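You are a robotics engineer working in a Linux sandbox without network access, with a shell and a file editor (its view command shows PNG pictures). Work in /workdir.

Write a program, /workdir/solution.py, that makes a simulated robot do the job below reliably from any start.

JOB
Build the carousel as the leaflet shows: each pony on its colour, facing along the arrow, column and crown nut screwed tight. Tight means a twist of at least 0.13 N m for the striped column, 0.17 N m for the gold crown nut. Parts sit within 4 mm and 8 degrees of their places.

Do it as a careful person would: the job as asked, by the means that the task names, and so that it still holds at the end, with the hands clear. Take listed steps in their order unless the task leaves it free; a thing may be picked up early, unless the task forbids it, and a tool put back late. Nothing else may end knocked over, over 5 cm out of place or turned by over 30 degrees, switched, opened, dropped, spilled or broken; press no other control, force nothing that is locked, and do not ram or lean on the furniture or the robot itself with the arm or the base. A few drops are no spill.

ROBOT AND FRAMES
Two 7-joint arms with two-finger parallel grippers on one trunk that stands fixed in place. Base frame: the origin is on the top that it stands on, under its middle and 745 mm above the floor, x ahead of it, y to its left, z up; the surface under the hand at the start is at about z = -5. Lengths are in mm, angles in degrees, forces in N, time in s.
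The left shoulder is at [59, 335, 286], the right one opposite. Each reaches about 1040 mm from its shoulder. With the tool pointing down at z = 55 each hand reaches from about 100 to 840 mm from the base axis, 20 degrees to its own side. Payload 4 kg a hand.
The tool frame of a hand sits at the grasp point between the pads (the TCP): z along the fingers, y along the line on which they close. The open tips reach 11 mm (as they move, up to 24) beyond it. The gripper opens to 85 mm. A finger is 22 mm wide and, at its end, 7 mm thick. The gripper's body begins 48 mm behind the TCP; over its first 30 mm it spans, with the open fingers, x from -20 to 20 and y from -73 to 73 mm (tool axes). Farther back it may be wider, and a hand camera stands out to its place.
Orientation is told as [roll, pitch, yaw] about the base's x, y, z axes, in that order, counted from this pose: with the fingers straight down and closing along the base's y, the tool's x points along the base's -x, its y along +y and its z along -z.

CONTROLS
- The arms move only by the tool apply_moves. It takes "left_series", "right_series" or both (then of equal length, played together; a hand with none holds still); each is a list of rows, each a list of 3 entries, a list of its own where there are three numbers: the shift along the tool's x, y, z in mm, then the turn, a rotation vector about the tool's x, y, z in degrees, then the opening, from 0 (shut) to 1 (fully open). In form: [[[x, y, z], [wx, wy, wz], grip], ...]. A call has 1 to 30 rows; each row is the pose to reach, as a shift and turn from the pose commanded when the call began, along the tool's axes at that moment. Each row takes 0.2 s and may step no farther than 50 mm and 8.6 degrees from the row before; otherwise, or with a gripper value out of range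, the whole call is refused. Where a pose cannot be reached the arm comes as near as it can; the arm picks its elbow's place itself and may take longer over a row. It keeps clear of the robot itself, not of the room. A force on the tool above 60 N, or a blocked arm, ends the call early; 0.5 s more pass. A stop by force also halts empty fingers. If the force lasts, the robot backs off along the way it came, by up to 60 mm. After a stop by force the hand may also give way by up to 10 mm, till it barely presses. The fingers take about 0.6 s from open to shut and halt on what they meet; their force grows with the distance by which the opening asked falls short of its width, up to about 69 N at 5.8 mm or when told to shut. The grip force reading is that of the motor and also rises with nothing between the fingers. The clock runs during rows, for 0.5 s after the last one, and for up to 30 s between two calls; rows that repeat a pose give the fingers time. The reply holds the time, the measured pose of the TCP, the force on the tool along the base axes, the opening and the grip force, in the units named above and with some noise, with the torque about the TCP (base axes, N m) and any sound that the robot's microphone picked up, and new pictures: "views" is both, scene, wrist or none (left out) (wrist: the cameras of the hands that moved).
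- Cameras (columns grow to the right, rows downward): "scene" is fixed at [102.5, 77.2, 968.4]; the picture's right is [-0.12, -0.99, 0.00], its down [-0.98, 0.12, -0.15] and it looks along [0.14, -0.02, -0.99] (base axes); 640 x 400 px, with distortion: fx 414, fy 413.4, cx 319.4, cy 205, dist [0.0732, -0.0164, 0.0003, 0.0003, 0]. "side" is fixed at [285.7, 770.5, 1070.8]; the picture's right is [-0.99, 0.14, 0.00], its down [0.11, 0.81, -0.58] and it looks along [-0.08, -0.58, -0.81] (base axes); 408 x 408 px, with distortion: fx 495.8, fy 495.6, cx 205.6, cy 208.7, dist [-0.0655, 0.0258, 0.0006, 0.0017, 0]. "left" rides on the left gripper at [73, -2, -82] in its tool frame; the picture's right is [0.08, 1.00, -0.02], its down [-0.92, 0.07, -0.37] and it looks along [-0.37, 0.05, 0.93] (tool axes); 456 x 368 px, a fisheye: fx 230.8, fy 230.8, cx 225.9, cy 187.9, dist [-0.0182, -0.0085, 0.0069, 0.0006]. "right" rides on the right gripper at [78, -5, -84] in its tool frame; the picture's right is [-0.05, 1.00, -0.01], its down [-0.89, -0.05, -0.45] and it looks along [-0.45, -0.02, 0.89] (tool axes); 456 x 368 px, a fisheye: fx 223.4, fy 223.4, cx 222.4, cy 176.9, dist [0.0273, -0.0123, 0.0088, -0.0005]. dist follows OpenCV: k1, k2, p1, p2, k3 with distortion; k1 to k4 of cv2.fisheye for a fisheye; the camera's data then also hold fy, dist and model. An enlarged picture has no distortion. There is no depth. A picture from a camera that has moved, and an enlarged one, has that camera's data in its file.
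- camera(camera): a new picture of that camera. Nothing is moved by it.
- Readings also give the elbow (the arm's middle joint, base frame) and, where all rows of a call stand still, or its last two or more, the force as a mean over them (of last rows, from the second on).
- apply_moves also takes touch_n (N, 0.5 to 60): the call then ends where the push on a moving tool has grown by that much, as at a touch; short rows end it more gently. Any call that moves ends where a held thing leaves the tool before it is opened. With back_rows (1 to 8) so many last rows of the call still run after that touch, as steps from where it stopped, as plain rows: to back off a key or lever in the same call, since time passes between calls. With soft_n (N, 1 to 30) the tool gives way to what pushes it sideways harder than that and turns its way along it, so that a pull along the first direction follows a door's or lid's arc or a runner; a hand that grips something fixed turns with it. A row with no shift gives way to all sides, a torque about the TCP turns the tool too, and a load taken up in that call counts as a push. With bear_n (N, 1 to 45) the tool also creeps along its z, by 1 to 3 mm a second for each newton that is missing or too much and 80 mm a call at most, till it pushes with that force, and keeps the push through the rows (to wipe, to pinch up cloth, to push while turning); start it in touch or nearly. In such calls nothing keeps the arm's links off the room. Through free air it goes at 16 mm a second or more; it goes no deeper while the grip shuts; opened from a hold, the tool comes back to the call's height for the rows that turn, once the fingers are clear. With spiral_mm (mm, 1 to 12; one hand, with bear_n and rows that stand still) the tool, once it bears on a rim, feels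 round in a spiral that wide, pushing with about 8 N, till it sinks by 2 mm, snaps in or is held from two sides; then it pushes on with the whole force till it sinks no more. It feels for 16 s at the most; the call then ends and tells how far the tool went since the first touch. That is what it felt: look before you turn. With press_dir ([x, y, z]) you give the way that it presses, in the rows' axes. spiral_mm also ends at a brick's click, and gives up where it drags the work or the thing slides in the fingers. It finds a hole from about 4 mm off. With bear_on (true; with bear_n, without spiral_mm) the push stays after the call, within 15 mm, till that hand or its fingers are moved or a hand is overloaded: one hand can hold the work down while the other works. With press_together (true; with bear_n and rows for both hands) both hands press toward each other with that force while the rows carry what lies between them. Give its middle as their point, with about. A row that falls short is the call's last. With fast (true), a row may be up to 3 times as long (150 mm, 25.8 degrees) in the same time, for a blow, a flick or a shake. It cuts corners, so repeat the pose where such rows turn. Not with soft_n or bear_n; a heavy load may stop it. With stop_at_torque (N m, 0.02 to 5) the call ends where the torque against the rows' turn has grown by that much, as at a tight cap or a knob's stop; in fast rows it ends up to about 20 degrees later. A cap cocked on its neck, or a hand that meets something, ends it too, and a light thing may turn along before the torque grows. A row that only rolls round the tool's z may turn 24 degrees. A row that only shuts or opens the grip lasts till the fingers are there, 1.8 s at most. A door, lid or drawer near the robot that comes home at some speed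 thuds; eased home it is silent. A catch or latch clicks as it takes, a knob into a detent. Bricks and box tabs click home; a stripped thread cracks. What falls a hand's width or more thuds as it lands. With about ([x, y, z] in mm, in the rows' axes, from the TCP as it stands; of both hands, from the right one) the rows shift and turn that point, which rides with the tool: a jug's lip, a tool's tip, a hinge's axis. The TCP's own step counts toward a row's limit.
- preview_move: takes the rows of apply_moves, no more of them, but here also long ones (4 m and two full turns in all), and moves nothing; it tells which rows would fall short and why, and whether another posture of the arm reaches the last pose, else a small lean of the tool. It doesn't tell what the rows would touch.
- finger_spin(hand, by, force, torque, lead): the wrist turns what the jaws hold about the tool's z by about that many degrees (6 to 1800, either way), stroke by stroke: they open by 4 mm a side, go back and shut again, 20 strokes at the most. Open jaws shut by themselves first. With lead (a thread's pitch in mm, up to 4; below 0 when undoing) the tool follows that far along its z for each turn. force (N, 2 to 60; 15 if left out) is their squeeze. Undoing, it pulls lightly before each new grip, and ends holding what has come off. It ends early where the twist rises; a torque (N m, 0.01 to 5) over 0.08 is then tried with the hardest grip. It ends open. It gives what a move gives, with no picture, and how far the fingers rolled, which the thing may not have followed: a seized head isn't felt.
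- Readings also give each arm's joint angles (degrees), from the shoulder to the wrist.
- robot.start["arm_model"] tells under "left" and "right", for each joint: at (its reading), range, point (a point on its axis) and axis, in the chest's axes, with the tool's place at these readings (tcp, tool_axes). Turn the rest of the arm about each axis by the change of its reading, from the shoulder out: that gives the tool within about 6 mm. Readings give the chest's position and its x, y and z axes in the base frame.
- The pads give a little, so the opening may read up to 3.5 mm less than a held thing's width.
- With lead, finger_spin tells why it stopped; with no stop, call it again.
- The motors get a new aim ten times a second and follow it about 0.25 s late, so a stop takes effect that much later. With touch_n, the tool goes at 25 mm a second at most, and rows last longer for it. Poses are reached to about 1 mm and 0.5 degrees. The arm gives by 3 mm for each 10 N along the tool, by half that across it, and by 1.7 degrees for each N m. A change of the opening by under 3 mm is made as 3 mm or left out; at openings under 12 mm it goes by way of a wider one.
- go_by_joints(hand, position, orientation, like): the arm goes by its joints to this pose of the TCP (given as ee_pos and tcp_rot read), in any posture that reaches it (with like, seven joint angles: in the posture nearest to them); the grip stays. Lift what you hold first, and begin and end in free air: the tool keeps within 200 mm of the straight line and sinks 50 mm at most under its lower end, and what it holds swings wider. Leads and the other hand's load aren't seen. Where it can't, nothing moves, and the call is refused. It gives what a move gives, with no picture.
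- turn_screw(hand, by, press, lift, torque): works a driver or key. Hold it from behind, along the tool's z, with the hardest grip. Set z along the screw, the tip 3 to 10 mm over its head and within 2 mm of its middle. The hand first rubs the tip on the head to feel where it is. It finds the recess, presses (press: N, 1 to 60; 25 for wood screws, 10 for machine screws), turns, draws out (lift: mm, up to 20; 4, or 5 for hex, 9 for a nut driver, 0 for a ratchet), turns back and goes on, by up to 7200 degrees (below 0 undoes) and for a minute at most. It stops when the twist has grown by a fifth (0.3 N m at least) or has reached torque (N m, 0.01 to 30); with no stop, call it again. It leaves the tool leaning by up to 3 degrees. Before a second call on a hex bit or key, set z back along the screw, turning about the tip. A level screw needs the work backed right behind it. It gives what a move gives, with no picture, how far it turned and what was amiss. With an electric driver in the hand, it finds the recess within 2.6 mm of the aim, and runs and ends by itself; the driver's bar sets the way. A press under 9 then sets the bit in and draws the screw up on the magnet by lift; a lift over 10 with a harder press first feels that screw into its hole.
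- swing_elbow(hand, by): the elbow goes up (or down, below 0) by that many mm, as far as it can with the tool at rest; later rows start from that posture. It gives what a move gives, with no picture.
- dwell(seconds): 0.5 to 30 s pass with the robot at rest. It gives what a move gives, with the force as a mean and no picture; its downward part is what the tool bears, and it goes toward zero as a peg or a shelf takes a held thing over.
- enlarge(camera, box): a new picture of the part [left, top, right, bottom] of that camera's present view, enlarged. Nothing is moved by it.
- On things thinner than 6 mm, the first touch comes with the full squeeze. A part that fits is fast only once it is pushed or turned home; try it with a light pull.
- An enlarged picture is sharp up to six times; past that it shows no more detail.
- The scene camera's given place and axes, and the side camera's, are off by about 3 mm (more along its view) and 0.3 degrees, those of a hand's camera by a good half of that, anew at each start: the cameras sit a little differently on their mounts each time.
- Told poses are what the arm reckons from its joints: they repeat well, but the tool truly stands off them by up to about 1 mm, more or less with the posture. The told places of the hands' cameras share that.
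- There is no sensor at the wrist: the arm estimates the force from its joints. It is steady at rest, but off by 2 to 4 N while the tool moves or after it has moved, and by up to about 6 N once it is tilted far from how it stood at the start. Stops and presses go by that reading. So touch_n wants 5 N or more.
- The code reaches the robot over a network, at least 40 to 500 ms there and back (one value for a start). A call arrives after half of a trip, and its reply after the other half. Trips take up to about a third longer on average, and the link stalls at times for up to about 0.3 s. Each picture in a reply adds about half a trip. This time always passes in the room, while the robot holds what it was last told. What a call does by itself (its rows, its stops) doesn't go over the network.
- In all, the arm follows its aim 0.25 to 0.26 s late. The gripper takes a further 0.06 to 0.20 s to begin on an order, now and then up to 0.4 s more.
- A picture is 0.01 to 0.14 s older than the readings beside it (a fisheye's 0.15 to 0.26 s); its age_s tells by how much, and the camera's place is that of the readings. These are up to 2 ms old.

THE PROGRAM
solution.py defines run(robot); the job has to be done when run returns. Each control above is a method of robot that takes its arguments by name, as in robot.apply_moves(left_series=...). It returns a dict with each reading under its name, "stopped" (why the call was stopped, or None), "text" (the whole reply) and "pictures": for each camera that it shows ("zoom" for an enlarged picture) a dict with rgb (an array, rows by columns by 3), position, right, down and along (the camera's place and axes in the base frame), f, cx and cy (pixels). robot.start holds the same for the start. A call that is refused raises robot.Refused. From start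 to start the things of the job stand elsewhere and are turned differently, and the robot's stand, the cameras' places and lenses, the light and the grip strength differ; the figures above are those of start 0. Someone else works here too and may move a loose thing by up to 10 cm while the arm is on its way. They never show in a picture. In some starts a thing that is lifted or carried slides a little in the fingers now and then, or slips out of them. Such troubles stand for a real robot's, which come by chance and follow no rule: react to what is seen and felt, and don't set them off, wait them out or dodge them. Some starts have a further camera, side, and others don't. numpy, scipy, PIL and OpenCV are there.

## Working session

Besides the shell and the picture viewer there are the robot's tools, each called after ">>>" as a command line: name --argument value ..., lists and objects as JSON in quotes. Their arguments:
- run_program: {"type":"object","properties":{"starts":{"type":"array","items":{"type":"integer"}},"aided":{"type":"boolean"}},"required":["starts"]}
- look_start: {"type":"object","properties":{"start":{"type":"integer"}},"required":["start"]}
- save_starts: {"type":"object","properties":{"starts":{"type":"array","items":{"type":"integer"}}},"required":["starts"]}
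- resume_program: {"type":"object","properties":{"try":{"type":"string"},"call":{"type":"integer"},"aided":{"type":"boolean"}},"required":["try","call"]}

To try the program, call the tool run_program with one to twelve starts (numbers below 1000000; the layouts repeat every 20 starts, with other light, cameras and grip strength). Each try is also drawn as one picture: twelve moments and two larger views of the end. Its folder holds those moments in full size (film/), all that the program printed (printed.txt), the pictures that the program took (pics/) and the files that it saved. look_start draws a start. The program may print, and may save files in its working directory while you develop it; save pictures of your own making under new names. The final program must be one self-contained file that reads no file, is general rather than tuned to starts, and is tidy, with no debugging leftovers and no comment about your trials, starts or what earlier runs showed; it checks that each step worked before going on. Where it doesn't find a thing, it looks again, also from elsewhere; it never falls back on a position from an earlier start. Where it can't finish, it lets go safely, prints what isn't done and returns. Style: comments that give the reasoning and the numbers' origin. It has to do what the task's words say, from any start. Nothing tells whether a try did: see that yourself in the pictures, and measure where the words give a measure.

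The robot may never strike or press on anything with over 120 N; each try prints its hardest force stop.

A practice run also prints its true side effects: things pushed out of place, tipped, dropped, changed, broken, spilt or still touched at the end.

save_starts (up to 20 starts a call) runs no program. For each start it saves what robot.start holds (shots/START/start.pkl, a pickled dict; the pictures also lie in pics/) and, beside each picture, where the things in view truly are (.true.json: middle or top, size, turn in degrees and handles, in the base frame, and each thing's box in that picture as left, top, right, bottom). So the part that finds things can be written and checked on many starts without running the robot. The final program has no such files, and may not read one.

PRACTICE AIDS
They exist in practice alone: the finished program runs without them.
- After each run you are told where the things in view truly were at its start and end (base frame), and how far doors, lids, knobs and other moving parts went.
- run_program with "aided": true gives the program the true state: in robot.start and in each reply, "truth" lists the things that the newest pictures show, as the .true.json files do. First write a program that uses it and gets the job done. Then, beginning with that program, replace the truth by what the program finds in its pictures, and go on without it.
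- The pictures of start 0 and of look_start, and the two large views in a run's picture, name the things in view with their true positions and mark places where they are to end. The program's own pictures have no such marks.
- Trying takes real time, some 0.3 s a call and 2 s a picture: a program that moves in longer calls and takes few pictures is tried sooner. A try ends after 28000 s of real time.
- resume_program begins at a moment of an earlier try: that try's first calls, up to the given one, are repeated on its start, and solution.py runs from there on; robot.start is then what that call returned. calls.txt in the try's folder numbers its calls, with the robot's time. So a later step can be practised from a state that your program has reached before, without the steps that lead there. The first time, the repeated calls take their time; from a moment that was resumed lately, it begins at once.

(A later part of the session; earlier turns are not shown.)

```bash
cd /workdir; cat src/f_bench.py
```

```text
# --------------------------------------------------------------- workplace

LIKELY, SURE = 0.42, 0.62    # shares of an outline: the true part reaches 0.6 to 0.9, look-alikes mostly under 0.45
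FLAT = [6, 6, 0.3, 0, 0, 5]  # a fit's freedom for a thing that can only have slid on its floor


class Bench:
    """Where things are, and the looking and travelling that goes with knowing it."""

    def __init__(self, robot):
        self.robot = robot
        self.arms = [Arm(robot, side) for side in ("left", "right")]
        self.parked = set()
        self.size = np.ones(3)
        self.poses = {}    # of the things that are not in a hand
        self.known = set()    # things whose place a close look has confirmed
        self.views = []    # in which the last thing was measured
        self.built = ["platform"]
        self.trunk = Thing("trunk", trunk_shape(), np.eye(4))
        self.wary = True    # keeps the hands away from the table's ends
        self.mishaps = []    # arms and tool poses with which something went wrong

    def thing(self, name, pose=None):
        return Thing(name, KINDS[name].shape, self.poses.get(name) if pose is None else pose, self.size)

    def others(self, *names):
        """All that can be in the way of a hand or a look, but for the named things."""
        if "board" not in self.poses:    # till then, all below the hands' starting height
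            return [self.trunk, Thing("unknown", Shape([("wood", block((100, 900), (-700, 700), (0, 215)))]), np.eye(4))]
        things = [self.thing(name) for name in self.poses if name not in names]
        if "board" not in names:
            things.append(Thing("board", surroundings_shape(self.wary), self.poses["board"], self.size))
        # The floor is known to 1.5 mm, and a fingertip may touch it.
        return [self.trunk] + [t.at(shift(z=-1.5) @ t.pose) if t.name == "board" else t for t in things]

    # Travelling.

    def room(self, arm, pose, enough):
        """The clearance of a hand and its load at a pose."""
        bodies = [arm.hand(pose)] + ([arm.load.at(pose @ arm.load.pose)] if arm.load else [])
        return min(body.clearance(self.others(), enough) for body in bodies)

    def distrust(self, arm, pose):
        """A cost that makes the next attempt differ from those that failed."""
        return 5 * min(3, sum(other is arm and np.linalg.norm((pose - bad)[:2, 3]) < 30 and apart(pose, bad)[1] < 20
                              for other, bad in self.mishaps))

    def route(self, arm, goal):
        """The lowest clear way to a pose: a rise, a swing by the joints to a pose above the goal, and its angles."""
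        start = arm.pose[2, 3]
        heights = sorted([start, *np.arange(min(start, goal[2, 3]), 480, 30)])
        for berth, height in itertools.product((15, 5, 0.5), heights):
            rise, last = max(0, height - start), shift(z=max(0, height - goal[2, 3])) @ goal
            joints, strain = arm.chain.posture(last)
            if strain < math.inf and (rise < 80 or arm.chain.posture(shift(z=rise) @ arm.pose)[1] < math.inf):
                change = joints - arm.joints
                shares = np.linspace(0, 1, 3 + int(np.abs(change).max() / 12 + apart(arm.pose, last)[0] / 40))
                if all(self.room(arm, shift(z=rise * (1 - share)) @ arm.chain.forward(arm.joints + share * change), berth)
                       >= berth for share in shares[berth < 1:]):
                    return rise, last, joints
        raise NoWay(f"no clear way for the {arm.side} hand")

    def travel(self, arm, goal):
        self.park(*[other for other in self.arms if other is not arm])
        self.parked.discard(arm)
        try:
            self.transit(arm, goal)
        except Setback:
            self.mishaps.append((arm, goal))
            raise

    def clear_line(self, arm, start, end):
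        return all(self.room(arm, between(start, end, share), 5) >= 5 for share in np.linspace(0.1, 0.9, 7))

    def step_out(self, arm):
        """Draws a hand out of a corner, halfway to the open air over the work."""
        for rise in range(0, 300, 30):
            start = shift(z=rise) @ arm.pose
            end = between(start, frame((380, 0, 300), start[:3, :3]), 0.5)
            if self.clear_line(arm, start, end):
                with contextlib.suppress(NoWay):    # part of the way helps too
                    self.insist(arm.slide(start) or arm.slide(end))
                return

    def swing_over(self, arm, goal):
        for _ in range(4):    # the swing is only known exactly from where it starts
            rise, last, joints = self.route(arm, goal)
            if rise < 2:
                break
            self.insist(arm.slide(shift(z=rise) @ arm.pose))
        self.insist(arm.swing(last, joints))

    def transit(self, arm, goal):
        far, angle = apart(arm.pose, goal)
        if far > 160 or angle > 25 or far + angle > 12 and not self.clear_line(arm, arm.pose, goal):
            for attempt in range(3):
                if attempt or far > 130 and arm.hand().clearance([self.trunk], 40) < 40:
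                    self.step_out(arm)
                try:
                    self.swing_over(arm, goal)
                    break
                except NoWay:
                    if attempt == 2:
                        raise
        if max(apart(arm.pose, goal)) > 2:
            near = self.room(arm, goal, 40) < 40    # something may have been moved there meanwhile
            self.insist(arm.slide(goal, **({"touch_n": 1.5 * TOUCH} if near else {})))

    @staticmethod
    def insist(stopped):
        if stopped:
            raise Setback(stopped)

    def park(self, *arms):
        """Takes arms out to their sides, clear of each other and of the scene camera's view."""
        for arm in arms:
            if arm not in self.parked:
                side = np.sign(arm.chain.shoulder[1])
                self.transit(arm, upright((200, 572 * side, 380), 150 * side) @ POINTING_DOWN)
                self.parked.add(arm)

    # Finding things roughly.

    def scene_view(self, points):
        lens = self.robot.start["pictures"]["scene"]
        picture = enlarge(self.robot, "scene", lens, camera_pose(lens), points)
        return [View(picture)] if picture else []

    def vantage(self, target, height, offsets, marks=(), name=None):
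        """An arm, and poses that bring its camera that high over the target, and aside by each of the offsets."""
        options = []
        for arm, yaw, rise, slant in itertools.product(self.arms, range(0, 360, 45), (0, 50, 100), (0.05, 0.35, 0.65, 1)):
            hand = turn(Z, yaw) @ POINTING_DOWN
            poses = [frame(target + (height + rise) * Z) @ hand @ frame((slant * height, offset, 0) - arm.mount[:3, 3])
                     for offset in offsets]
            cost = (max(arm.chain.posture(pose)[1] + self.distrust(arm, pose) for pose in poses)
                    + rise / 15 + apart(arm.pose, hand)[1] / 90
                    + 6 * abs(slant - 0.35) + 4 * (arm in self.parked) - np.sign(arm.chain.shoulder[1]) * target[1] / 60)
            if cost < math.inf:
                options.append((cost, arm, poses))
        best = (math.inf,)
        for cost, arm, poses in sorted(options, key=lambda option: option[0]):
            if cost < best[0] and all(arm.hand(pose, OPEN).clearance(self.others(), 25) >= 25 for pose in poses):
                for pose in poses if len(marks) else ():
                    hidden = [other.hides((pose @ arm.mount)[:3, 3], marks) for other in self.others(name, "board")]
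                    cost += 15 * np.any(hidden, axis=0).mean()
                best = min(best, (cost, arm, poses), key=lambda option: option[0])
        if best[0] == math.inf:
            raise Setback("no hand can look there")
        return best[1], sorted(best[2], key=lambda pose: apart(best[1].pose, pose)[0])

    def sweep(self, near):
        """Batches of views of the whole workplace: the scene camera's, then the hands', from near this point outwards."""
        board = self.poses.get("board", upright((300, 0, 0), -90))
        self.park(*self.arms)
        yield [view for x, y in itertools.product((-260, 0, 260), (-190, 40))
               for view in self.scene_view(place(board, block((x - 185, x + 185), (y - 165, y + 165), [20])))]
        stations = place(board, block((-300, -150, 0, 150, 300), (-220, -70, 80), [0]))
        for station in sorted(stations, key=lambda point: np.linalg.norm(point - near)):
            try:
                arm, (pose,) = self.vantage(station, 340, [0])
                self.travel(arm, pose)
                arm.set_fingers(OPEN)
                yield [arm.look(station + block((-125, 125), (-125, 125), [40]))]
            except Setback:
                continue

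    def resting_poses(self, name, view, pixel, others):
        """How a part at this pixel can stand or lie: on the board, on a wide thing there, or as high as it stood."""
        kind, poses = KINDS[name], []
        floors = [self.poses["board"][2, 3] if "board" in self.poses else 0]
        for other in others:
            share = other.meets(view.eye, view.on_plane(pixel[None], floors[0]))[0]
            if other.name in ("platform", "canopy") and share < 1:
                floors.append(floors[0] + (1 - share) * (view.eye[2] - floors[0]))
        if name in SEATS and name in self.poses and lean(self.poses[name]) < 7 and self.poses[name][2, 3] > floors[0] + 10:
            floors.append(self.poses[name][2, 3])
        for floor, tilt in itertools.product(floors, (0, *kind.tilts)):
            low = self.thing(name, turn(X, tilt)).to_base(kind.shape.corners)[:, 2].min()
            yaws = np.arange(0, 360 if tilt else max(kind.period, 1), np.clip(480 / kind.shape.radius, 3, 15))
            poses += [upright((0, 0, floor - low), yaw) @ turn(X, tilt) for yaw in yaws]
        return poses

    def spot(self, name, views, wrong=()):
        """The best match for a part in these views, and how good it is. Places found wrong before are left out."""
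        kind, spots = KINDS[name], []
        others = self.others(*(self.built if name in self.built else [name])) if "board" in self.poses else []
        board = self.poses.get("board", upright((300, 0, 0), -90))
        for view in views:
            pixels, strengths = colour_spots(view, kind.colour, kind.patch)
            points = view.on_plane(pixels, board[2, 3] + 16)
            x, y, _ = place(inverse(board), points).T
            strengths *= (np.abs(x) < 460) & (y > -380) & (y < 200)
            for other in others:    # there the colour is more likely the other thing's own
                strengths[other.hides(view.eye, points)] *= 0.2
            spots += [(strength, pixel, view) for strength, pixel in zip(strengths, pixels) if strength > 0]
        best = (None, 0.0)
        for _, pixel, view in sorted(spots, key=lambda entry: -entry[0])[:4 + len(views)]:
            thing, match = match_at(self.thing(name), view, pixel, kind.colour, self.resting_poses(name, view, pixel, others),
                                    others, (0, 0) if others else (0.04, 0))
            if (match > best[1] and all(np.linalg.norm(thing.middle - point) > 20 for point in wrong)
                    and (not name.endswith("pony") or has_colour(thing, view, kind.colour, PONY_COLOURS))):
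                best = thing, match
            if best[1] > 0.72:
                break
        return best

    def survey(self):
        """Finds the platform, the board under it and all parts, to a few millimetres."""
        matches = dict.fromkeys(PARTS, 0.0)
        for views in self.sweep(np.array([300, 250, 0])):
            if "board" not in self.poses and not self.spot_board(views):
                continue
            for name in PARTS:
                if matches[name] < SURE:
                    thing, match = self.spot(name, views)
                    if match > max(matches[name], LIKELY):
                        self.poses[name], matches[name] = thing.pose, match
            if min(matches.values()) > 0.5:
                break
        if "platform" not in self.poses:
            raise Setback("the platform is not to be seen")
        # The close look shows how far the distant camera is off, for the other things too.
        rough = self.poses["platform"][:3, 3]
        error = self.locate("platform").pose[:3, 3] - rough
        error[:2] *= np.linalg.norm(error[:2]) < 10
        for name in self.poses.keys() - {"platform"}:
            self.poses[name] = frame(error) @ self.poses[name]
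        self.poses["board"][2, 3] = self.poses["platform"][2, 3] - DECK * self.size[2]

    def spot_board(self, views):
        platform, match = self.spot("platform", views)
        if match < LIKELY:
            return False
        self.size = platform.size
        # The platform is set out on the board, its teal arrow to the right.
        guesses = [self.thing("board", platform.pose @ upright((0, 20, -DECK), yaw)) for yaw in (0, -5, 5)]
        board, _ = best_fit(align(guesses, views, grid(12, 9, 9, 0), count=3), views, [10, 10, 0.5, 0, 0, 3],
                            reach=20, size_spread=(0.01, 0))
        self.poses["board"] = upright(board.pose[:3, 3], heading(board.pose))
        return True

    # Measuring them.

    def note(self, thing):
        """Records where a thing was seen; what is built moves as one and stays level."""
        if thing.name in self.built:
            old = self.poses[thing.name]
            change = upright(thing.pose[:3, 3], askew(thing.name, inverse(old) @ thing.pose)) @ frame(-old[:3, 3])
            for name in self.built:
                pose = change @ self.poses[name]
                self.poses[name] = upright(pose[:3, 3], heading(pose))
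        else:
            self.poses[thing.name] = thing.pose

    def measure(self, guess):
        """Measures a part in two close views, 120 mm apart. Tells whether it is there."""
        name, others = guess.name, self.others(guess.name)
        corners = guess.to_base(guess.shape.corners)
        arm, poses = self.vantage(guess.middle, 165 + np.ptp(corners[:, 2]) / 2, (-60, 60), corners[::5], name)
        views = []
        for pose in poses:
            self.travel(arm, pose)
            arm.set_fingers(OPEN)
            if arm.mount_match < 0.65:
                arm.calibrate()
            views.append(arm.look(guess.surround(25)))
        # The kit's width is taken from its widest part, its height from its tallest.
        size_spread = (0.02 * (name == "platform" and len(self.built) == 1), 0.05 * (name == "column"))
        thing, = align([guess], views, grid(1.4 * guess.shape.slack, 5, 5, 4), others)
        thing, match = self.refine(thing, views, others, size_spread)
        for view in views:
            if match < SURE and (other := self.spot(name, [view])[0]):    # it may lie otherwise
                ray = unit(other.middle - view.eye)
                other, = align([other], views, np.outer(np.arange(-70, 30, 1.5), ray), others)
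                thing, match = max((thing, match), self.refine(other, views, others, size_spread), key=lambda e: e[1])
        if match < (LIKELY if name in self.known and np.linalg.norm(thing.middle - guess.middle) < 6 else SURE - 0.07):
            return False
        self.known.add(name)
        self.size, self.views = thing.size, views
        self.note(thing)
        board, match = fit(self.thing("board"), views, [2, 2, 0, 0, 0, 0.2], self.others("board"), frame(thing.middle), 8)
        if match > 0.3 and name != "platform":
            self.note(board)
        return True

    def refine(self, thing, views, others, size_spread):
        for reach in (8, 3):
            thing, match = fit(thing, views, [5, 5, 5, 8, 8, 8], others, reach=reach, size_spread=size_spread)
        return thing, match

    def locate(self, name):
        """Measures a part where it was last seen, or else searches for it."""
        last = self.poses.get(name)
        if last is not None and self.measure(self.thing(name)):
            return self.thing(name)
        self.known.discard(name)
        near, wrong = (self.poses["platform"] if last is None else last)[:3, 3], []
        nearby = [[arm.look(near + block((-130, 130), (-130, 130), [0]))] for arm in self.arms if arm not in self.parked]
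        for views in itertools.chain(nearby, self.sweep(near)):
            guess, match = self.spot(name, views, wrong)
            if match > LIKELY:
                self.note(guess)
                if self.measure(guess):
                    return self.thing(name)
                wrong.append(guess.middle)
        raise Setback(f"the {name} is not to be found")
```

```bash
cd /workdir; cat src/g_handling.py
```

```text
# ---------------------------------------------------------------- handling

HOVER = 38.0    # from this far above its grip the hand's camera sees a part past the fingers
# Offsets at which a part is tried, a little closer together than twice the 0.6 mm of play in the narrowest fit.
PECKS = [(0, 0, 0)] + [point for ring in (1, 2, 3) for point in lathe([(1.1 * ring, 0)], np.arange(0, 360, 60 / ring))]


@dataclasses.dataclass
class Plan:
    arm: Arm
    grip: Grip
    hold: np.ndarray    # the tool in the part's frame
    seat: Seat


def stands(thing):
    return lean(thing.pose) < 30


def upper_side(thing):
    """The azimuth, about its own axis, that a lying part turns up."""
    return math.degrees(math.atan2(thing.pose[2, 1], thing.pose[2, 0]))


def entry(grip, seat):
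    """How far the hand brings a part in. Where the pads lie along its foot, it slides the rest of the way."""
    return min(seat.depth, 6) if grip.over and grip.height < 30 else seat.depth


class Handler(Bench):
    """Takes parts up and puts them down."""

    def goal(self, seat):
        return self.thing(seat.base).bear(seat.pose)

    # Choosing how.

    def holds(self, thing, rough):
        """The grips that suit a part as it stands or lies, each with the tool's pose in the part's frame."""
        kind = KINDS[thing.name]
        if stands(thing):
            holds = [(kind.top_grip, kind.top_grip.tool_pose(self.size, azimuth, tilt))
                     for tilt in kind.top_grip.tilts if rough or not tilt for azimuth in range(0, 360, 45 if tilt else 15)]
        else:
            holds, skyward = [], thing.pose[2, :3]
            for grip in kind.side_grips + (kind.rough_grips if rough else ()):
                point = frame(grip.point * self.size)
                holds += [(grip, point @ turn(skyward, swivel) @ inverse(point)
                           @ grip.tool_pose(self.size, upper_side(thing), tilt, spin))
                          for swivel, tilt, spin in itertools.product(grip.swivels, grip.tilts, (0, 180))]
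        return [(grip, hold) for grip, hold in holds    # the fingers must meet nothing else of the part
                if thing.clearance([self.arms[0].hand(thing.pose @ hold, grip.width + max(3, grip.gape - 8))], 1) > 0.2]

    def awkwardness(self, arm, grip, pose, name, limit=30):
        """What speaks against a tool pose and the way down to it: strained joints and little room (inf: no way)."""
        poses = [shift(z=rise) @ pose for rise in (1, 20, 45, 80)]
        cost = max(arm.chain.posture(pose)[1] for pose in poses[::3]) + (180 - lean(pose)) / 15
        opening, others = round(grip.width + grip.gape), self.others(name)
        for shape, least, ample in ((gripper_shape(opening, 4), 3, 15), (gripper_shape(opening, 0, 4), 0.5, 3)):
            gap = ample
            for pose in poses:
                if gap > least and cost < limit:
                    gap = Thing("hand", shape, pose).clearance(others, gap)
            cost += 2 * (ample / gap - 1) if gap > least else math.inf
        return cost + self.distrust(arm, poses[0]) if cost < limit else math.inf

    def takes(self, thing, rough=False):
        """The ways to take a part, the least awkward first."""
        return sorted(((self.awkwardness(arm, grip, thing.pose @ hold, thing.name) + 3 * (arm in self.parked), arm, grip, hold)
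                       for grip, hold in self.holds(thing, rough) for arm in self.arms), key=lambda take: take[0])

    def plan(self, thing, takes, seats):
        """The least awkward way to bring a part to one of the seats, or None."""
        best, least, known = None, 55, {}
        for (first, arm, grip, hold), seat in itertools.product(takes, seats):
            if first > least:
                break
            goal = self.goal(seat)
            cost = first + seat.toll + sum(np.divide(apart(thing.pose, goal), (100, 120)))
            eye = (goal @ hold @ arm.mount)[:3, 3]
            mouth = place(goal, lathe([(12, seat.depth + 2)], range(0, 360, 45)))
            cost += 30 * max(0, 0.8 - unit(eye - mouth.mean(0))[2])    # an error in height misleads a slanting look
            if cost < least and seat.base == "platform" and "column" in self.built:
                cost += 5 * self.thing("column").hides(eye, mouth).mean()
            worst = 0
            for angle in np.linspace(0, seat.sweep, 1 + math.ceil(abs(seat.sweep) / 30)):
                if cost + worst < least:
                    pose = shift(z=seat.depth - entry(grip, seat)) @ goal @ turn(Z, angle) @ hold
                    key = (arm, grip.width, *pose.round(1).flat)
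                    if key not in known:
                        known[key] = self.awkwardness(arm, grip, pose, thing.name, least - first)
                    worst = max(worst, known[key])
            if cost + worst < least:
                best, least = Plan(arm, grip, hold, seat), cost + worst
        return best

    def free_spots(self, thing, attitude=np.eye(4)):
        """Seats on the board's roomiest spots, for a part in this attitude."""
        low = thing.at(attitude).to_base(thing.shape.corners)[:, 2].min() / self.size[2]
        seats = [Seat("board", shift(x, y, -low) @ attitude) for x in range(-120, 301, 30) for y in range(-90, 91, 30)
                 if math.hypot(x - 150, y + 85) > thing.shape.radius + 20]
        others = self.others(thing.name, "board")

        def drawback(seat):    # a hand that points down gets no nearer to its shoulder than 250 mm
            goal = self.goal(seat)
            cramp = sum(max(0, 290 - np.linalg.norm(goal[:2, 3] - arm.chain.shoulder[:2])) for arm in self.arms)
            return cramp + apart(thing.pose, goal)[0] / 20 - thing.at(goal).clearance(others, 70)

        chosen = []
        for seat in sorted(seats, key=drawback):
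            if (len(chosen) < 6 and all(apart(seat.pose, other.pose)[0] > 50 for other in chosen)
                    and thing.at(self.goal(seat)).clearance(others, 8) >= 8):
                chosen.append(seat)
        return [seat.turned(yaw) for seat in chosen for yaw in range(0, 360, 30)]

    def rests(self, thing):
        """Seats where a part can wait, standing if it can."""
        if thing.name.endswith("pony"):
            seats = [Seat("board", stand @ turn(Z, yaw), 13.5) for stand in PONY_STANDS for yaw in (0, 180)]
            return [seat for seat in seats if thing.at(self.goal(seat)).clearance(self.others(thing.name, "board"), 5) >= 5]
        if thing.name == "pennant":
            return [Seat("board", upright((-220, 90, 0), yaw), 13.5) for yaw in range(0, 360, 30)]
        seats = self.free_spots(thing)
        if thing.name == "nut" and not stands(thing):    # it is squat, and rights itself from a lean of up to 40 degrees
            attitude = turn(np.cross(thing.pose[:3, 2], Z), lean(thing.pose) - 22) @ frame(axes=thing.pose[:3, :3])
            seats += [dataclasses.replace(seat, toll=4) for seat in self.free_spots(thing, attitude)]
        return seats

    def lay_bys(self, thing):
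        """Seats where a part can lie such that a hand can set it upright from there."""
        seats = self.free_spots(thing, frame(axes=thing.pose[:3, :3]))
        grip = KINDS[thing.name].side_grips[0]
        hold = grip.tool_pose(self.size, upper_side(thing), lean(thing.pose) - 35)
        for seat in seats:
            seat.toll = min(self.awkwardness(arm, grip, self.goal(seat) @ hold, thing.name) for arm in self.arms)
        return seats

    # Doing it.

    def sight(self, arm, thing, spread):
        """A part as the hand's camera sees it from where the hand is."""
        views, others = [arm.look(thing.surround(20))], self.others(thing.name)
        seen, match = best_fit([thing, *align([thing], views, grid(2.2, 6, 6, 0), others)], views, spread, others, reach=4)
        if match < LIKELY:
            raise Setback(f"the {thing.name} is not where it was")
        self.note(seen)
        return seen

    def close_on(self, plan, thing):
        arm, grip = plan.arm, plan.grip
        arm.set_fingers(0)
        if not arm.grips() or not -7 < arm.width - grip.width * self.size[0] < grip.gape / 2:
            raise Setback(f"the fingers missed the {thing.name}")
        # The pads bring the part to their middle and its axis parallel to them.
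        pose = inverse(arm.pose) @ thing.pose
        point = place(pose, grip.point * self.size)
        righting = turn(np.cross(Y, pose[:3, 2]), math.degrees(pose[1, 2]) * (abs(pose[1, 2]) < 0.3))
        arm.load = thing.at(frame(point * (1, 0, 1)) @ righting @ frame(-point) @ pose)
        del self.poses[thing.name]

    def grasp(self, plan, thing):
        arm, grip = plan.arm, plan.grip
        way = thing.pose[:3, 2] if stands(thing) else Z
        above = (thing.shape.high[2] - grip.height) * stands(thing)
        arm.set_fingers(grip.width + grip.gape)
        self.travel(arm, frame(max(HOVER, above + grip.bite + 15) * way) @ thing.pose @ plan.hold)
        thing = self.sight(arm, thing, [3, 3, 0.3, 1, 1, 3])
        pose = thing.pose @ plan.hold
        for height in (above + grip.bite + 15, 3):
            self.insist(arm.slide(frame(height * way) @ pose, 5, touch_n=TOUCH))
        if grip.over:    # a thin part is only held safely with the tips next to the floor
            if arm.slide(shift(z=-2) @ pose, 0.7, touch_n=TOUCH):
                arm.play([shift(z=0.3 * arm.force[2] + 0.5) @ arm.pose])
        else:
            self.insist(arm.slide(pose))
        self.close_on(plan, thing)

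    def check_load(self, plan, views):
        """Measures how the load hangs in the fingers: it may have slid in them, or swung round."""
        arm = plan.arm
        load = arm.load.at(arm.pose @ arm.load.pose)
        about = frame(load.to_base(plan.grip.point), arm.pose[:3, :3])
        for rolls, pitches in (([0], [0]), (range(-15, 16, 5), range(-42, 43, 6))):
            guesses = [load.at(about @ turn(X, roll) @ turn(Y, pitch) @ inverse(about) @ load.pose)
                       for roll in rolls for pitch in pitches]
            guesses = [load, *align(guesses, views, grid(2, 4, 0, 3) @ arm.pose[:3, :3].T, count=5)]
            seen, match = best_fit(guesses, views, [1, 0.3, 1, 1 + max(rolls) / 5, 6, 6], (), about, 5, lead=0.12)
            if match > LIKELY:
                arm.load = seen.at(inverse(arm.pose) @ seen.pose)
                return seen
        return load

    def aim(self, plan, height, aside=0.0):
        """Brings the load that high over its seat's mouth, and measures both in one picture."""
        arm, seat = plan.arm, plan.seat
        rise = shift(z=seat.depth * self.size[2] + height)
        self.travel(arm, rise @ self.goal(seat) @ inverse(arm.load.pose) @ shift(x=-aside))
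        load, mouth = arm.load.at(arm.pose @ arm.load.pose), place(self.goal(seat), seat.depth * Z)
        around = (-115, 115) if seat.base == "board" and seat.depth else (-45, 45)    # the fingers hide a single stand
        views = [arm.look(np.vstack([mouth + block(around, around, (-50 * bool(aside), 0))]
                                    + ([] if aside else [load.surround(10)])))]
        if not aside:
            load = self.check_load(plan, views)
        if seat.depth and (aside or load.name != "canopy"):
            base, others = self.thing(seat.base), self.others(seat.base, "board") + [load]
            guesses = [base, *align([base], views, grid(2.5, 6, 6, 0), others)]
            base, match = best_fit(guesses, views, FLAT, others, frame(mouth), 5, lead=0.12)
            if match > 0.3:
                self.note(base)
            elif len(base.outline(views[0], 1, others)[0]) > 80:    # else too little of it shows, and touch must tell
                raise Setback(f"the {seat.base} is not where it was")

    def put(self, plan):
        """Carries the load to its seat and lets it down till it is borne."""
        arm, seat, name = plan.arm, plan.seat, plan.arm.load.name
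        self.insist(arm.slide(shift(z=25) @ arm.pose, 6))
        if name == "canopy":    # it hides all that is under it
            self.aim(plan, 20, 105)
        for _ in range(3):
            before = self.goal(seat) @ inverse(arm.load.pose)
            self.aim(plan, 18)
            if seat.sweep == STROKE and lean(plan.hold @ arm.load.pose) > 8:
                raise Setback(f"the {name} hangs too crooked to be screwed in")
            if max(apart(before, self.goal(seat) @ inverse(arm.load.pose))) < 3:
                break
        home = self.goal(seat) @ inverse(arm.load.pose)
        if not (self.start_thread if seat.sweep == STROKE else self.lower)(plan, home):
            raise Setback(f"the {name} does not go down")

    def peck(self, arm, aim, level, beyond=14):
        """Lets the load down from above a level till it is borne; tells how far above the aim that is."""
        if arm.pose[2, 3] < aim[2, 3] + level + 6:
            arm.slide(shift(z=aim[2, 3] + level + 5 - arm.pose[2, 3]) @ arm.pose)
        if not (arm.settle(shift(z=level + 3) @ aim) or arm.slide(shift(z=-beyond) @ aim, 1, touch_n=TOUCH)):
            raise Setback(f"nothing bears the {arm.load.name}")
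        return arm.pose[2, 3] - aim[2, 3]

    def lower(self, plan, home):
        """Pecks for the seat's mouth in rings round the aim, and afresh at a step inside it."""
        way, depth = entry(plan.grip, plan.seat), plan.seat.depth
        offsets, level = list(PECKS), depth * self.size[2]
        clear = level
        while offsets:
            aim = frame(offsets.pop(0)) @ home
            height = self.peck(plan.arm, aim, clear, 14 if depth else 50)
            if height < (depth - way + min(way / 2, 4) if way else 10):
                return True
            if height < level - 5:
                home, level, offsets = aim, height, list(PECKS)
            elif height > level + 8:
                break
            clear = height
        return False

    def start_thread(self, plan, home):
        """A thread's mouth is too shallow to be told from its rim by sight, so the pecks are compared."""
        queue, felt = list(range(len(PECKS))), {}
        while queue:
            number = queue.pop(0)
            felt[number] = self.peck(plan.arm, frame(PECKS[number]) @ home, min(felt.values(), default=0) + plan.seat.depth)
            rim = max(felt.values())
            if felt[number] < rim - 2:
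                return felt[number] > rim - 7
            queue = [earlier for earlier in felt if felt[earlier] < rim - 2][:1] + queue
        return False

    def put_aside(self, plan, origin):
        """Gets rid of the load without dropping it: at a rest, where it came from, or else on what is under it."""
        arm, board = plan.arm, self.thing("board")
        back = Seat("board", frame(board.to_own(origin[:3, 3]), board.pose[:3, :3].T @ origin[:3, :3]), toll=10)
        for _ in range(3):
            thing = arm.load.at(arm.pose @ arm.load.pose)
            rest = self.plan(thing, [(0, arm, plan.grip, inverse(arm.load.pose))], self.rests(thing) + [back])
            if rest and arm.grips():
                try:
                    return self.put(rest)
                except Setback:
                    self.mishaps.append((arm, arm.pose))
        if arm.grips():
            arm.slide(shift(z=-arm.pose[2, 3]) @ arm.pose, 5, touch_n=TOUCH)

    def release(self, plan):
        arm = plan.arm
        if arm.load:
            self.poses[arm.load.name], arm.load = arm.pose @ arm.load.pose, None
            arm.relax()
        arm.set_fingers(plan.grip.width + plan.grip.gape)

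    def withdraw(self, plan):
        """Empties the hand, whatever has happened, and draws it back."""
        self.release(plan)
        plan.arm.slide(plan.arm.pose @ shift(z=-60), 15)
```

```bash
cd /workdir; cat src/h_job.py; cat dev/tail.py; cat dev/pecks.py; cat dev/build.py
```

```text
# --------------------------------------------------------------------- job

def sits(off):
    """Whether a part at this pose from its seat is in it: near the seat, nothing else holds it upright at that height."""
    return np.linalg.norm(off[:2, 3]) < 15 and -THREAD - 7 < off[2, 3] < 3 and lean(off) < 7


class Job(Handler):
    def __init__(self, robot):
        super().__init__(robot)
        self.tight = set()

    def screw(self, plan, thread):
        """Screws the load down the rest of its thread, stroke by stroke, till it has twice held more than is asked.

        The torque reading is off by 0.07 N m after each move but steady at rest, so the twist is what the reading falls
        by as the fingers open. The platform stands loose and turns along at 0.1 to 0.2 N m, and at 0.02 more for each
        newton that presses it down. But the press uses up the pads' friction, so several presses are tried.
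        """
        arm, name = plan.arm, plan.arm.load.name
        top = place(arm.pose @ arm.load.pose, plan.hold[:3, 3])    # on the part's axis, level with the TCP
        free, held, turned, stroke = arm.twists[-6:], [], 0, 0

        def due():
            return top - min(thread, PITCH * turned / 360) * Z

        def twist(degrees, press):
            nonlocal turned, stroke
            if not arm.load or stroke > -STROKE - 30 or arm.pose[2, 3] < due()[2] - 3:    # the pads creep under a press
                self.release(plan)
                level = upright(due(), heading(arm.pose) + 180) @ POINTING_DOWN
                back = [turn(Z, angle) for angle in steps(-stroke, 20)]
                self.insist(arm.slide(level) or arm.play([arm.pose @ roll for roll in back]) or arm.slide(level @ back[-1]))
                self.close_on(plan, self.thing(name, arm.pose @ inverse(plan.hold)))
                stroke = 0
            turned, stroke = turned + degrees, stroke + degrees
            point = place(arm.pose @ arm.load.pose, plan.hold[:3, 3])
            poses = [upright((*top[:2], point[2]), angle) @ frame(-point) @ arm.pose for angle in steps(-degrees, 8)]
            self.insist(arm.play(poses, **({"bear_n": press} if press else {})))
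            return arm.twists[-1]

        while PITCH * turned / 360 < thread - 2.7:    # the stop is still more than a turn away
            free.append(twist(43, 6))
        while PITCH * turned / 360 < thread + 5:
            free.append(twist(8, 10))
            if free[-1] < np.median(free) + 0.1:
                continue
            for press in itertools.cycle((6, 0, 14, 3, 9)):
                reading = arm.twists[-1]
                self.release(plan)
                held.append(reading - arm.twists[-1])
                if sum(value > TIGHT[name] + 0.04 for value in held) == 2:    # that fall is off by 0.04
                    return
                if sum(value > 0.1 for value in held) == 12:
                    return print(f"the {name} is at its stop, but the pads slip at about {max(held):.2f} N m")
                if press == 14 and max(held[-3:]) < 0.1:    # it still turns freely
                    break
                twist(5, press)
        raise Setback(f"the {name} does not come tight")

    def misfit(self, thing):
        """A part's pose from its final seat, as the views that measured it show both."""
        seat = SEATS[thing.name]
        if seat.base in self.built:
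            under = frame((thing.pose - self.goal(seat))[:3, 3] * (1, 1, 0))
            # Above the deck, a part at its seat's height shows where the carousel has got to.
            if sits(inverse(self.goal(seat) if seat.base == "platform" else under @ self.goal(seat)) @ thing.pose):
                self.note(self.thing(seat.base, under @ self.poses[seat.base]))
                base, match = fit(self.thing(seat.base), self.views, [2, 2, 1, 0, 0, 5], self.others(seat.base))
                if match > LIKELY:
                    self.note(base)
        return inverse(self.goal(seat)) @ thing.pose

    def choose(self, thing, off):
        """The plan for a part's next move: a turn in its seat, into its seat, upright, or else to where there is room."""
        name, seat = thing.name, SEATS[thing.name]
        if sits(off):
            seat = dataclasses.replace(seat.turned(heading(off)), sweep=seat.sweep or -askew(name, off))
            return self.plan(thing, self.takes(thing), [seat])
        if stands(thing):
            takes, yaws = self.takes(thing, not seat.sweep), np.arange(0, 360, KINDS[name].period or 15)
        else:    # only the pennant goes straight from lying to its seat, where it is turned afterwards
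            takes, yaws = self.takes(thing), range(0, 360 * (name == "pennant"), 15)
        return (self.plan(thing, takes, [seat.turned(yaw) for yaw in yaws]) or self.plan(thing, takes, self.rests(thing))
                or self.plan(thing, self.takes(thing, True), self.rests(thing) if stands(thing) else self.lay_bys(thing)))

    def move(self, thing, off):
        plan = self.choose(thing, off)
        if plan is None:
            self.wary = False
            raise Setback(f"no hand gets at the {thing.name}")
        try:
            self.grasp(plan, thing)
            origin = plan.arm.pose @ plan.arm.load.pose
            try:
                if not sits(off):
                    self.put(plan)
            except Setback:
                self.mishaps.append((plan.arm, plan.arm.pose))
                self.put_aside(plan, origin)
                raise
            if plan.seat.sweep == STROKE:
                self.screw(plan, max(0, THREAD + off[2, 3] * sits(off)))
                self.tight.add(thing.name)
            elif sits(off):
                self.insist(plan.arm.slide(plan.arm.pose @ turn(Z, -plan.seat.sweep)))
        except Setback:
            self.mishaps.append((plan.arm, thing.pose @ plan.hold))
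            raise
        finally:
            self.withdraw(plan)

    def set_upright(self, name):
        """Stands a lying part up. Tells whether it was seen to stand already."""
        thing = self.locate(name)
        if not stands(thing):
            self.move(thing, self.misfit(thing))
        return stands(thing)

    def advance(self, name):
        """Brings a part one move nearer to its place. Tells whether it was seen to be there already."""
        expected = name in self.tight or name in self.poses and sits(inverse(self.goal(SEATS[name])) @ self.poses[name])
        thing = self.locate(name)
        off = self.misfit(thing)
        if expected and not sits(off):    # it must not be lifted before the platform has been looked for too
            raise Setback(f"the {name} is not seen in its seat")
        if not sits(off) or abs(askew(name, off)) > 7 or name in TIGHT.keys() - self.tight:
            self.move(thing, off)
            return False
        # A part that looks alike in several turns passes on the heading of what bears it.
        self.poses[name] = self.goal(SEATS[name]) @ upright(off[:3, 3] * Z, askew(name, off))
        self.built.append(name)
        return True

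    def persist(self, step, name, attempts):
        """Repeats a step till it reports success. After a setback the platform may have moved too."""
        troubled = False
        for _ in range(attempts):
            try:
                if troubled:
                    troubled = False
                    self.locate("canopy" if "canopy" in self.built else "platform")
                if step(name):
                    return True
            except Setback as trouble:
                print(trouble)
                troubled = True
        return False

    def build(self):
        self.survey()
        nut_stands = False
        for name in SEATS:
            if name in ("column", "canopy") and not nut_stands:    # before it rolls away, or the canopy overhangs it
                nut_stands = self.persist(self.set_upright, "nut", 5)
            if name == "pennant":    # the nut may have turned the platform and the canopy by different amounts
                self.persist(lambda part: self.measure(self.thing(part)), "platform", 1)
            if not self.persist(self.advance, name, 10):
                raise Setback(f"the {name} could not be fitted")


def run(robot):
    job = Job(robot)
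    try:
        job.build()
    except Setback as trouble:
        print(f"{trouble}; not done:", ", ".join(name for name in SEATS if name not in job.built))


# ===================================================== development tail
import pickle, time, base64, zlib, sys, traceback
np.set_printoptions(precision=1, suppress=True, linewidth=220)
class DEV:
    calls = 0; clock = 0; truth = {}; when = {}; shots = 0; job = None; depth = 0; saved = {}; log = open("log.txt", "w"); last = None; cpu = time.process_time()
def say(*a, loud=False):
    text = f"[{DEV.calls:4d} {DEV.clock:6.1f}] " + " " * DEV.depth + " ".join(f"{x:.2f}" if isinstance(x, float) else str(x) for x in a)
    DEV.log.write(text + "\n"); DEV.log.flush()
    if loud: sys.stdout.write(text + "\n")
def print(*a): DEV.said = getattr(DEV, "said", 0) + 1; say("!!", *a, loud=DEV.said < 7)
def ptxt(p): return f"{p[:3, 3]} yaw {heading(p):.1f} lean {lean(p):.1f}"
KEY = {"nut": "crown nut", "board": "work board", "platform": "carousel platform", "column": "striped column", "canopy": "striped canopy", "pennant": "blue pennant"}
def take_truth(r):
    for t in r.get("truth") or []:
        DEV.truth[t["name"]] = t; DEV.when[t["name"]] = DEV.calls
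def vs_truth(th):
    k = KEY.get(th.name, th.name.replace(" pony", " carousel pony"))
    for n, t in DEV.truth.items():
        if k in n:
            return f"| err {th.middle - t['centre']} yaw {wrap(heading(th.pose) - t['yaw']):.0f} tilt {t['tilt']} age {DEV.calls - DEV.when[n]}"
    return ""
class Proxy:
    def __init__(self, robot):
        self._r = robot; self.start = robot.start; self.Refused = robot.Refused; take_truth(robot.start)
    def __getattr__(self, name):
        f = getattr(self._r, name)
        def g(**kw):
            DEV.calls += 1
            try: r = f(**kw)
            except self.Refused as e:
                DEV.calls -= 1; say("REFUSED", name, str(e)[:150], {k: np.round(v) for k, v in kw.items() if k in ("position", "orientation", "like")}, "hand" in kw and np.round(DEV.last[kw["hand"] + "_joint angles"])); raise
            DEV.last = r
            DEV.clock = r.get("clock", DEV.clock); take_truth(r)
            if r.get("stopped"): say("stopped:", r["stopped"][:110])
            for k in r:
                if k not in self.start and r[k] and not any(w in k for w in ("truth", "mean force", "joints allow", "stopped", "stops so far")): say("EXTRA", k, r[k])
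            for line in r.get("text", "").splitlines():
                if any(w in line for w in ("sound", "heard", "thud", "crack", "click")): say("SOUND", line[:200])
            if "bear_n" in kw:
                sd = "left" if "left_series" in kw else "right"
                say("bear_n", kw["bear_n"], round(kw[sd + "_series"][-1][1][2]), r[sd + "_ee_pos"], r[sd + "_wrist_force"], "q7", r[sd + "_joint angles"][6], "T", r[sd + "_ft_torque"][2])
            return r
        return g
def overlay(view, th, text, others):
    k = 400 / max(view.rgb.shape[:2]) * 1.5
    im = cv2.resize(np.clip(view.rgb[:, :, ::-1], 0, 255).astype(np.uint8), None, fx=k, fy=k, interpolation=cv2.INTER_CUBIC)
    P, N, col, _ = th.outline(view, 1.5, others)
    if len(P):
        w = max(0.3, 0.7 * view.grain(P.mean(0))); off, ev = edges_across(view, P, N, col, 3 * w + 1); E = (ev * np.exp(-0.5 * (off / w)**2)).max(1)
        for (u, v), e in zip((view.pixels(P) + 0.5) * k - 0.5, E):
            cv2.circle(im, (int(u * 8), int(v * 8)), 10, (255, 255, 0) if e > 0.5 else (0, 0, 255), -1, cv2.LINE_AA, 3)
    cv2.putText(im, text, (3, 20), 0, 0.7, (0, 255, 255), 2)
    return im
_fit = fit
def fit(thing, views, spread, others=(), *a, **kw):
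    out, match = _fit(thing, views, spread, others, *a, **kw)
    f = sys._getframe(1)
    while f.f_code.co_name in ("<genexpr>", "<listcomp>", "refine", "best_fit"): f = f.f_back
    who = f.f_code.co_name
    if who not in ("match_at",) and kw.get("reach") != 8:
        DEV.shots += 1
        say(f"fit#{DEV.shots} {who} {thing.name} m={match:.2f} moved {out.middle - thing.middle}", ptxt(out.pose), vs_truth(out))
        for i, v in enumerate(views[:2] if thing.name != "board" or who != "measure" else []):
            cv2.imwrite(f"f{DEV.shots:03d}_{i}.jpg", overlay(v, out, f"{DEV.shots} {who} {thing.name} {match:.2f}", others))
    return out, match
def traced(cls, name, before=None, after=None):
    f = getattr(cls, name)
    def g(self, *a, **kw):
        if before: say(name, before(self, *a, **kw))
        DEV.depth += 1
        try: r = f(self, *a, **kw)
        finally: DEV.depth -= 1
        if after: say(name, "->", after(self, r, *a, **kw))
        return r
    setattr(cls, name, g)
_View = View.__init__
def _vinit(self, picture, offset=(0, 0, 0), hands=()):
    _View(self, picture, offset, hands)
    arm = next((a for a in DEV.job.arms if hands and np.allclose(a.pose, hands[0].pose)), None)
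    DEV.saved[DEV.calls] = dict(picture, rgb=cv2.imencode(".jpg", picture["rgb"], [1, 96])[1], offset=offset, tool=arm and arm.pose, width=arm and arm.width,
                                truth=DEV.last.get("truth"), state=state_of(DEV.job), side=arm and arm.side)
View.__init__ = _vinit
def state_of(job):
    return dict(poses={k: v.copy() for k, v in job.poses.items()}, size=job.size.copy(), built=list(job.built), tight=set(job.tight), parked=[a.side for a in job.parked],
                arms={a.side: (a.mount_error, a.mount_match, a.opening, a.load and (a.load.name, a.load.pose)) for a in job.arms}, calls=DEV.calls)
traced(Arm, "swing", after=lambda s, r, g, j: f"{s.side} {ptxt(s.pose)} q {s.joints.round()} like {j.round()}")
traced(Arm, "set_fingers", after=lambda s, r, o: f"{s.side} {o:.1f} reads {s.width} gf {DEV.last.get(s.side + '_gripper_force')}")
traced(Arm, "calibrate", after=lambda s, r: f"{s.side} {s.mount_error} {s.mount_match:.2f}")
_slide = Arm.slide
def _sl(s, goal, stride=25.0, **o):
    r = _slide(s, goal, stride, **o)
    if o and (stride < 25 or r or "bear_n" in o): say("slide", o, "left", goal[:3, 3] - s.pose[:3, 3], ptxt(s.pose), "F", s.force, f"T {s.twists[-1]:.2f} w {s.width}")
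    return r
Arm.slide = _sl
traced(Bench, "spot", after=lambda s, r, name, views, *a, **k: f"{name} m={r[1]:.2f} " + (ptxt(r[0].pose) + vs_truth(r[0]) if r[0] else ""))
traced(Bench, "measure", lambda s, g: g.name, lambda s, r, g: f"{r} size {np.array2string(s.size, precision=3)}")
traced(Handler, "plan", after=lambda s, r, th, seats, *a: r and f"{r.arm.side} h{r.grip.height} tool {ptxt(th.pose @ r.hold)} to {r.seat.base} tool {ptxt(s.goal(r.seat) @ r.hold)} cpu {time.process_time() - DEV.cpu:.0f}")
for _n in ("grasp", "put", "release", "withdraw"): traced(Handler, _n, lambda *a: "")
traced(Job, "screw", lambda *a: "", lambda s, r, *a: s.tight)
traced(Job, "misfit", after=lambda s, r, th: f"{th.name} {ptxt(r)}")
STATES = {}
def _adv(s, name):
    STATES[DEV.calls] = state_of(s)
    if name == STOP_AT: raise KeyboardInterrupt
    DEV.tries = getattr(DEV, "tries", []) + [name]
    if DEV.tries.count(name) > MAX_TRIES: raise KeyboardInterrupt
    return name
traced(Job, "advance", _adv); traced(Job, "set_upright", lambda s, name: STATES.update({DEV.calls: state_of(s)}))
_init = Job.__init__
def _jinit(self, robot):
    DEV.job = self
    if RESUME:
        st, start = pickle.loads(zlib.decompress(base64.b64decode(RESUME)))
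        pics = {c: robot.camera(camera=c)["pictures"][c] for c in ("scene", "left", "right")}
        robot.start = {**start, **robot.start, "pictures": pics}
    _init(self, robot)
    STATES["start"] = {k: v for k, v in robot.start.items() if k not in ("pictures", "truth")}
    if RESUME:
        self.poses, self.size, self.built, self.tight = st["poses"], st["size"], st["built"], st["tight"]; DEV.calls += st["calls"]
        for a in self.arms:
            a.mount_error, a.mount_match, a.opening, _ = st["arms"][a.side]
            if a.side in st["parked"]: self.parked.add(a)
        self.survey = lambda: None
        for n in self.built: SEATS.pop(n, None)
Job.__init__ = _jinit
_run = run
def run(robot):
    try:
        _run(Proxy(robot))
    except KeyboardInterrupt:
        say("halted", loud=True)
    except Exception:
        say(traceback.format_exc()[-900:], loud=True)
    say("built", len(DEV.job.built) - 1, "tries", len(getattr(DEV, "tries", [])), f"cpu {time.process_time() - DEV.cpu:.0f} pics {len(DEV.saved)}", loud=True)
    pickle.dump(dict(views=DEV.saved, states=STATES), open("dump.pkl", "wb"))
# pecks.py RUN START FROM TO : compact log with pecks folded
import re,sys
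run,s,a,b=map(int,sys.argv[1:5]); W=int(sys.argv[5]) if len(sys.argv)>5 else 160; row=[]; prev=''; lastfit=None
def flush():
    global row
    if row: print('   pecks:',' '.join(row)[:700]); row=[]
for l in open(f'/workdir/runs/{run:03d}_start{s}/log.txt'):
    m=re.match(r'\[ *(\d+) +[\d.]+\] +(.*)',l)
    if not m or not a<=int(m[1])<=b: continue
    t=' '.join(m[2].split()).replace('[ ','[').replace(' ]',']')
    if t.startswith('slide'):
        if prev.startswith('stopped'):
            v=re.findall(r'\[(.*?)\]',t); p=[float(x) for x in v[1].split()]
            row.append((f"@{m[1]} ({p[0]},{p[1]}) " if not row else '')+f"{p[2]}")
    elif t.startswith('bear_n'):
        q=t.split(); row.append(f"{q[1]}/{q[2]}:{float(q[5].strip('],')):.0f}:{100*float(q[-1]):.0f}")
    elif re.match(r'stopped.*(touch|push on)|swing|set_fingers -> \w+ [1-9]|fit#\d+ measure board|withdraw|release|grasp|measure \w|calibrate|put|screw $',t): pass
    elif t.startswith('set_fingers') and row: row.append('|'+t.split()[5])
    else:
        k=re.sub(r'fit#\d+ | moved \[.*?\]','',t)
        if k!=lastfit: flush(); print(m[1],re.sub(r' moved \[.*?\]| age 0','',t)[:W])
        lastfit=k
    prev=t
flush()
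# build.py [final] [stop=NAME] [tries=N] [resume=RUNDIR:CALL] [extra=FILE]
import sys,glob,pickle,zlib,base64
o=dict(a.partition('=')[::2] for a in sys.argv[1:])
s=''.join(open(f).read() for f in sorted(glob.glob('/workdir/src/*.py')))
if 'final' not in o:
    res=None
    if 'resume' in o:
        d,c=o['resume'].split(':'); S=pickle.load(open(f'/workdir/runs/{d}/dump.pkl','rb'))['states']
        res=base64.b64encode(zlib.compress(pickle.dumps((S[int(c)],S['start'])))).decode()
    s+=f"\nSTOP_AT={o.get('stop')!r}; MAX_TRIES={o.get('tries',99)}; RESUME={res!r}\n"+open('/workdir/dev/tail.py').read()
    if 'extra' in o: s+=open(o['extra']).read()
compile(s,'solution.py','exec'); open('/workdir/solution.py','w').write(s); print(len(s.splitlines()),'lines')
```

```bash
cd /workdir; sed -i 's/stopped.\*(touch|push on)/stopped.*(touch|push on|force on the tool changed)/' dev/pecks.py; grep -n '!!' runs/021_start{20,29,30,32,27,39,38,36}/log.txt | sed 's/runs.021_//; s/log.txt:[0-9]*://' | tr -s ' ' | cut -c1-130
```

```text
start20/[ 720 1074.7] !! the nut does not go down
start20/[ 962 1386.6] !! the nut does not go down
start20/[1544 2049.0] !! the nut is at its stop, but the pads slip at about 0.33 N m
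start29/[ 56 123.6] !! it found no way there; nothing moved
start29/[ 329 506.2] !! the teal pony slipped out of the fingers
start29/[ 779 1203.1] !! the nut does not go down
start29/[1127 1670.1] !! the pennant slipped out of the fingers
start29/[1355 1960.0] !! the pennant does not go down
start30/[ 635 1116.3] !! the fingers missed the nut
start30/[ 662 1173.0] !! the nut is not seen in its seat
start32/[ 67 214.7] !! the nut is not where it was
start32/[ 109 306.6] !! the nut slipped out of the fingers
start32/[1043 1692.8] !! the nut is not to be found
start32/[1134 1844.2] !! the nut is not to be found
start32/[1220 1983.9] !! the nut is not to be found
start32/[1318 2166.8] !! the nut is not to be found
start32/[1408 2314.2] !! the nut is not to be found
start27/[ 686 1269.7] !! the pennant is not where it was
start27/[ 704 1304.7] !! the pennant is not where it was
start39/[ 542 833.2] !! the teal pony does not go down
start39/[ 684 1090.3] !! the yellow pony slipped out of the fingers
start39/[ 769 1308.6] !! the yellow pony is not to be found
start39/[ 858 1533.6] !! the yellow pony is not to be found
start39/[ 948 1760.1] !! the yellow pony is not to be found
start39/[1037 1977.9] !! the yellow pony is not to be found
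start39/[1126 2204.7] !! the yellow pony is not to be found
start39/[1208 2414.8] !! the yellow pony is not to be found
start38/[ 450 798.2] !! the yellow pony slipped out of the fingers
start38/[ 525 965.8] !! the yellow pony is not to be found
start38/[ 605 1154.2] !! the yellow pony is not to be found
start38/[ 681 1333.5] !! the yellow pony is not to be found
start38/[ 751 1491.3] !! the yellow pony is not to be found
start38/[ 821 1647.1] !! the yellow pony is not to be found
start38/[ 897 1811.8] !! the yellow pony is not to be found
start36/[ 78 136.4] !! the nut slipped out of the fingers
start36/[ 327 473.9] !! the teal pony slipped out of the fingers
start36/[ 389 571.2] !! the purple pony slipped out of the fingers
start36/[ 428 655.7] !! the purple pony slipped out of the fingers
```

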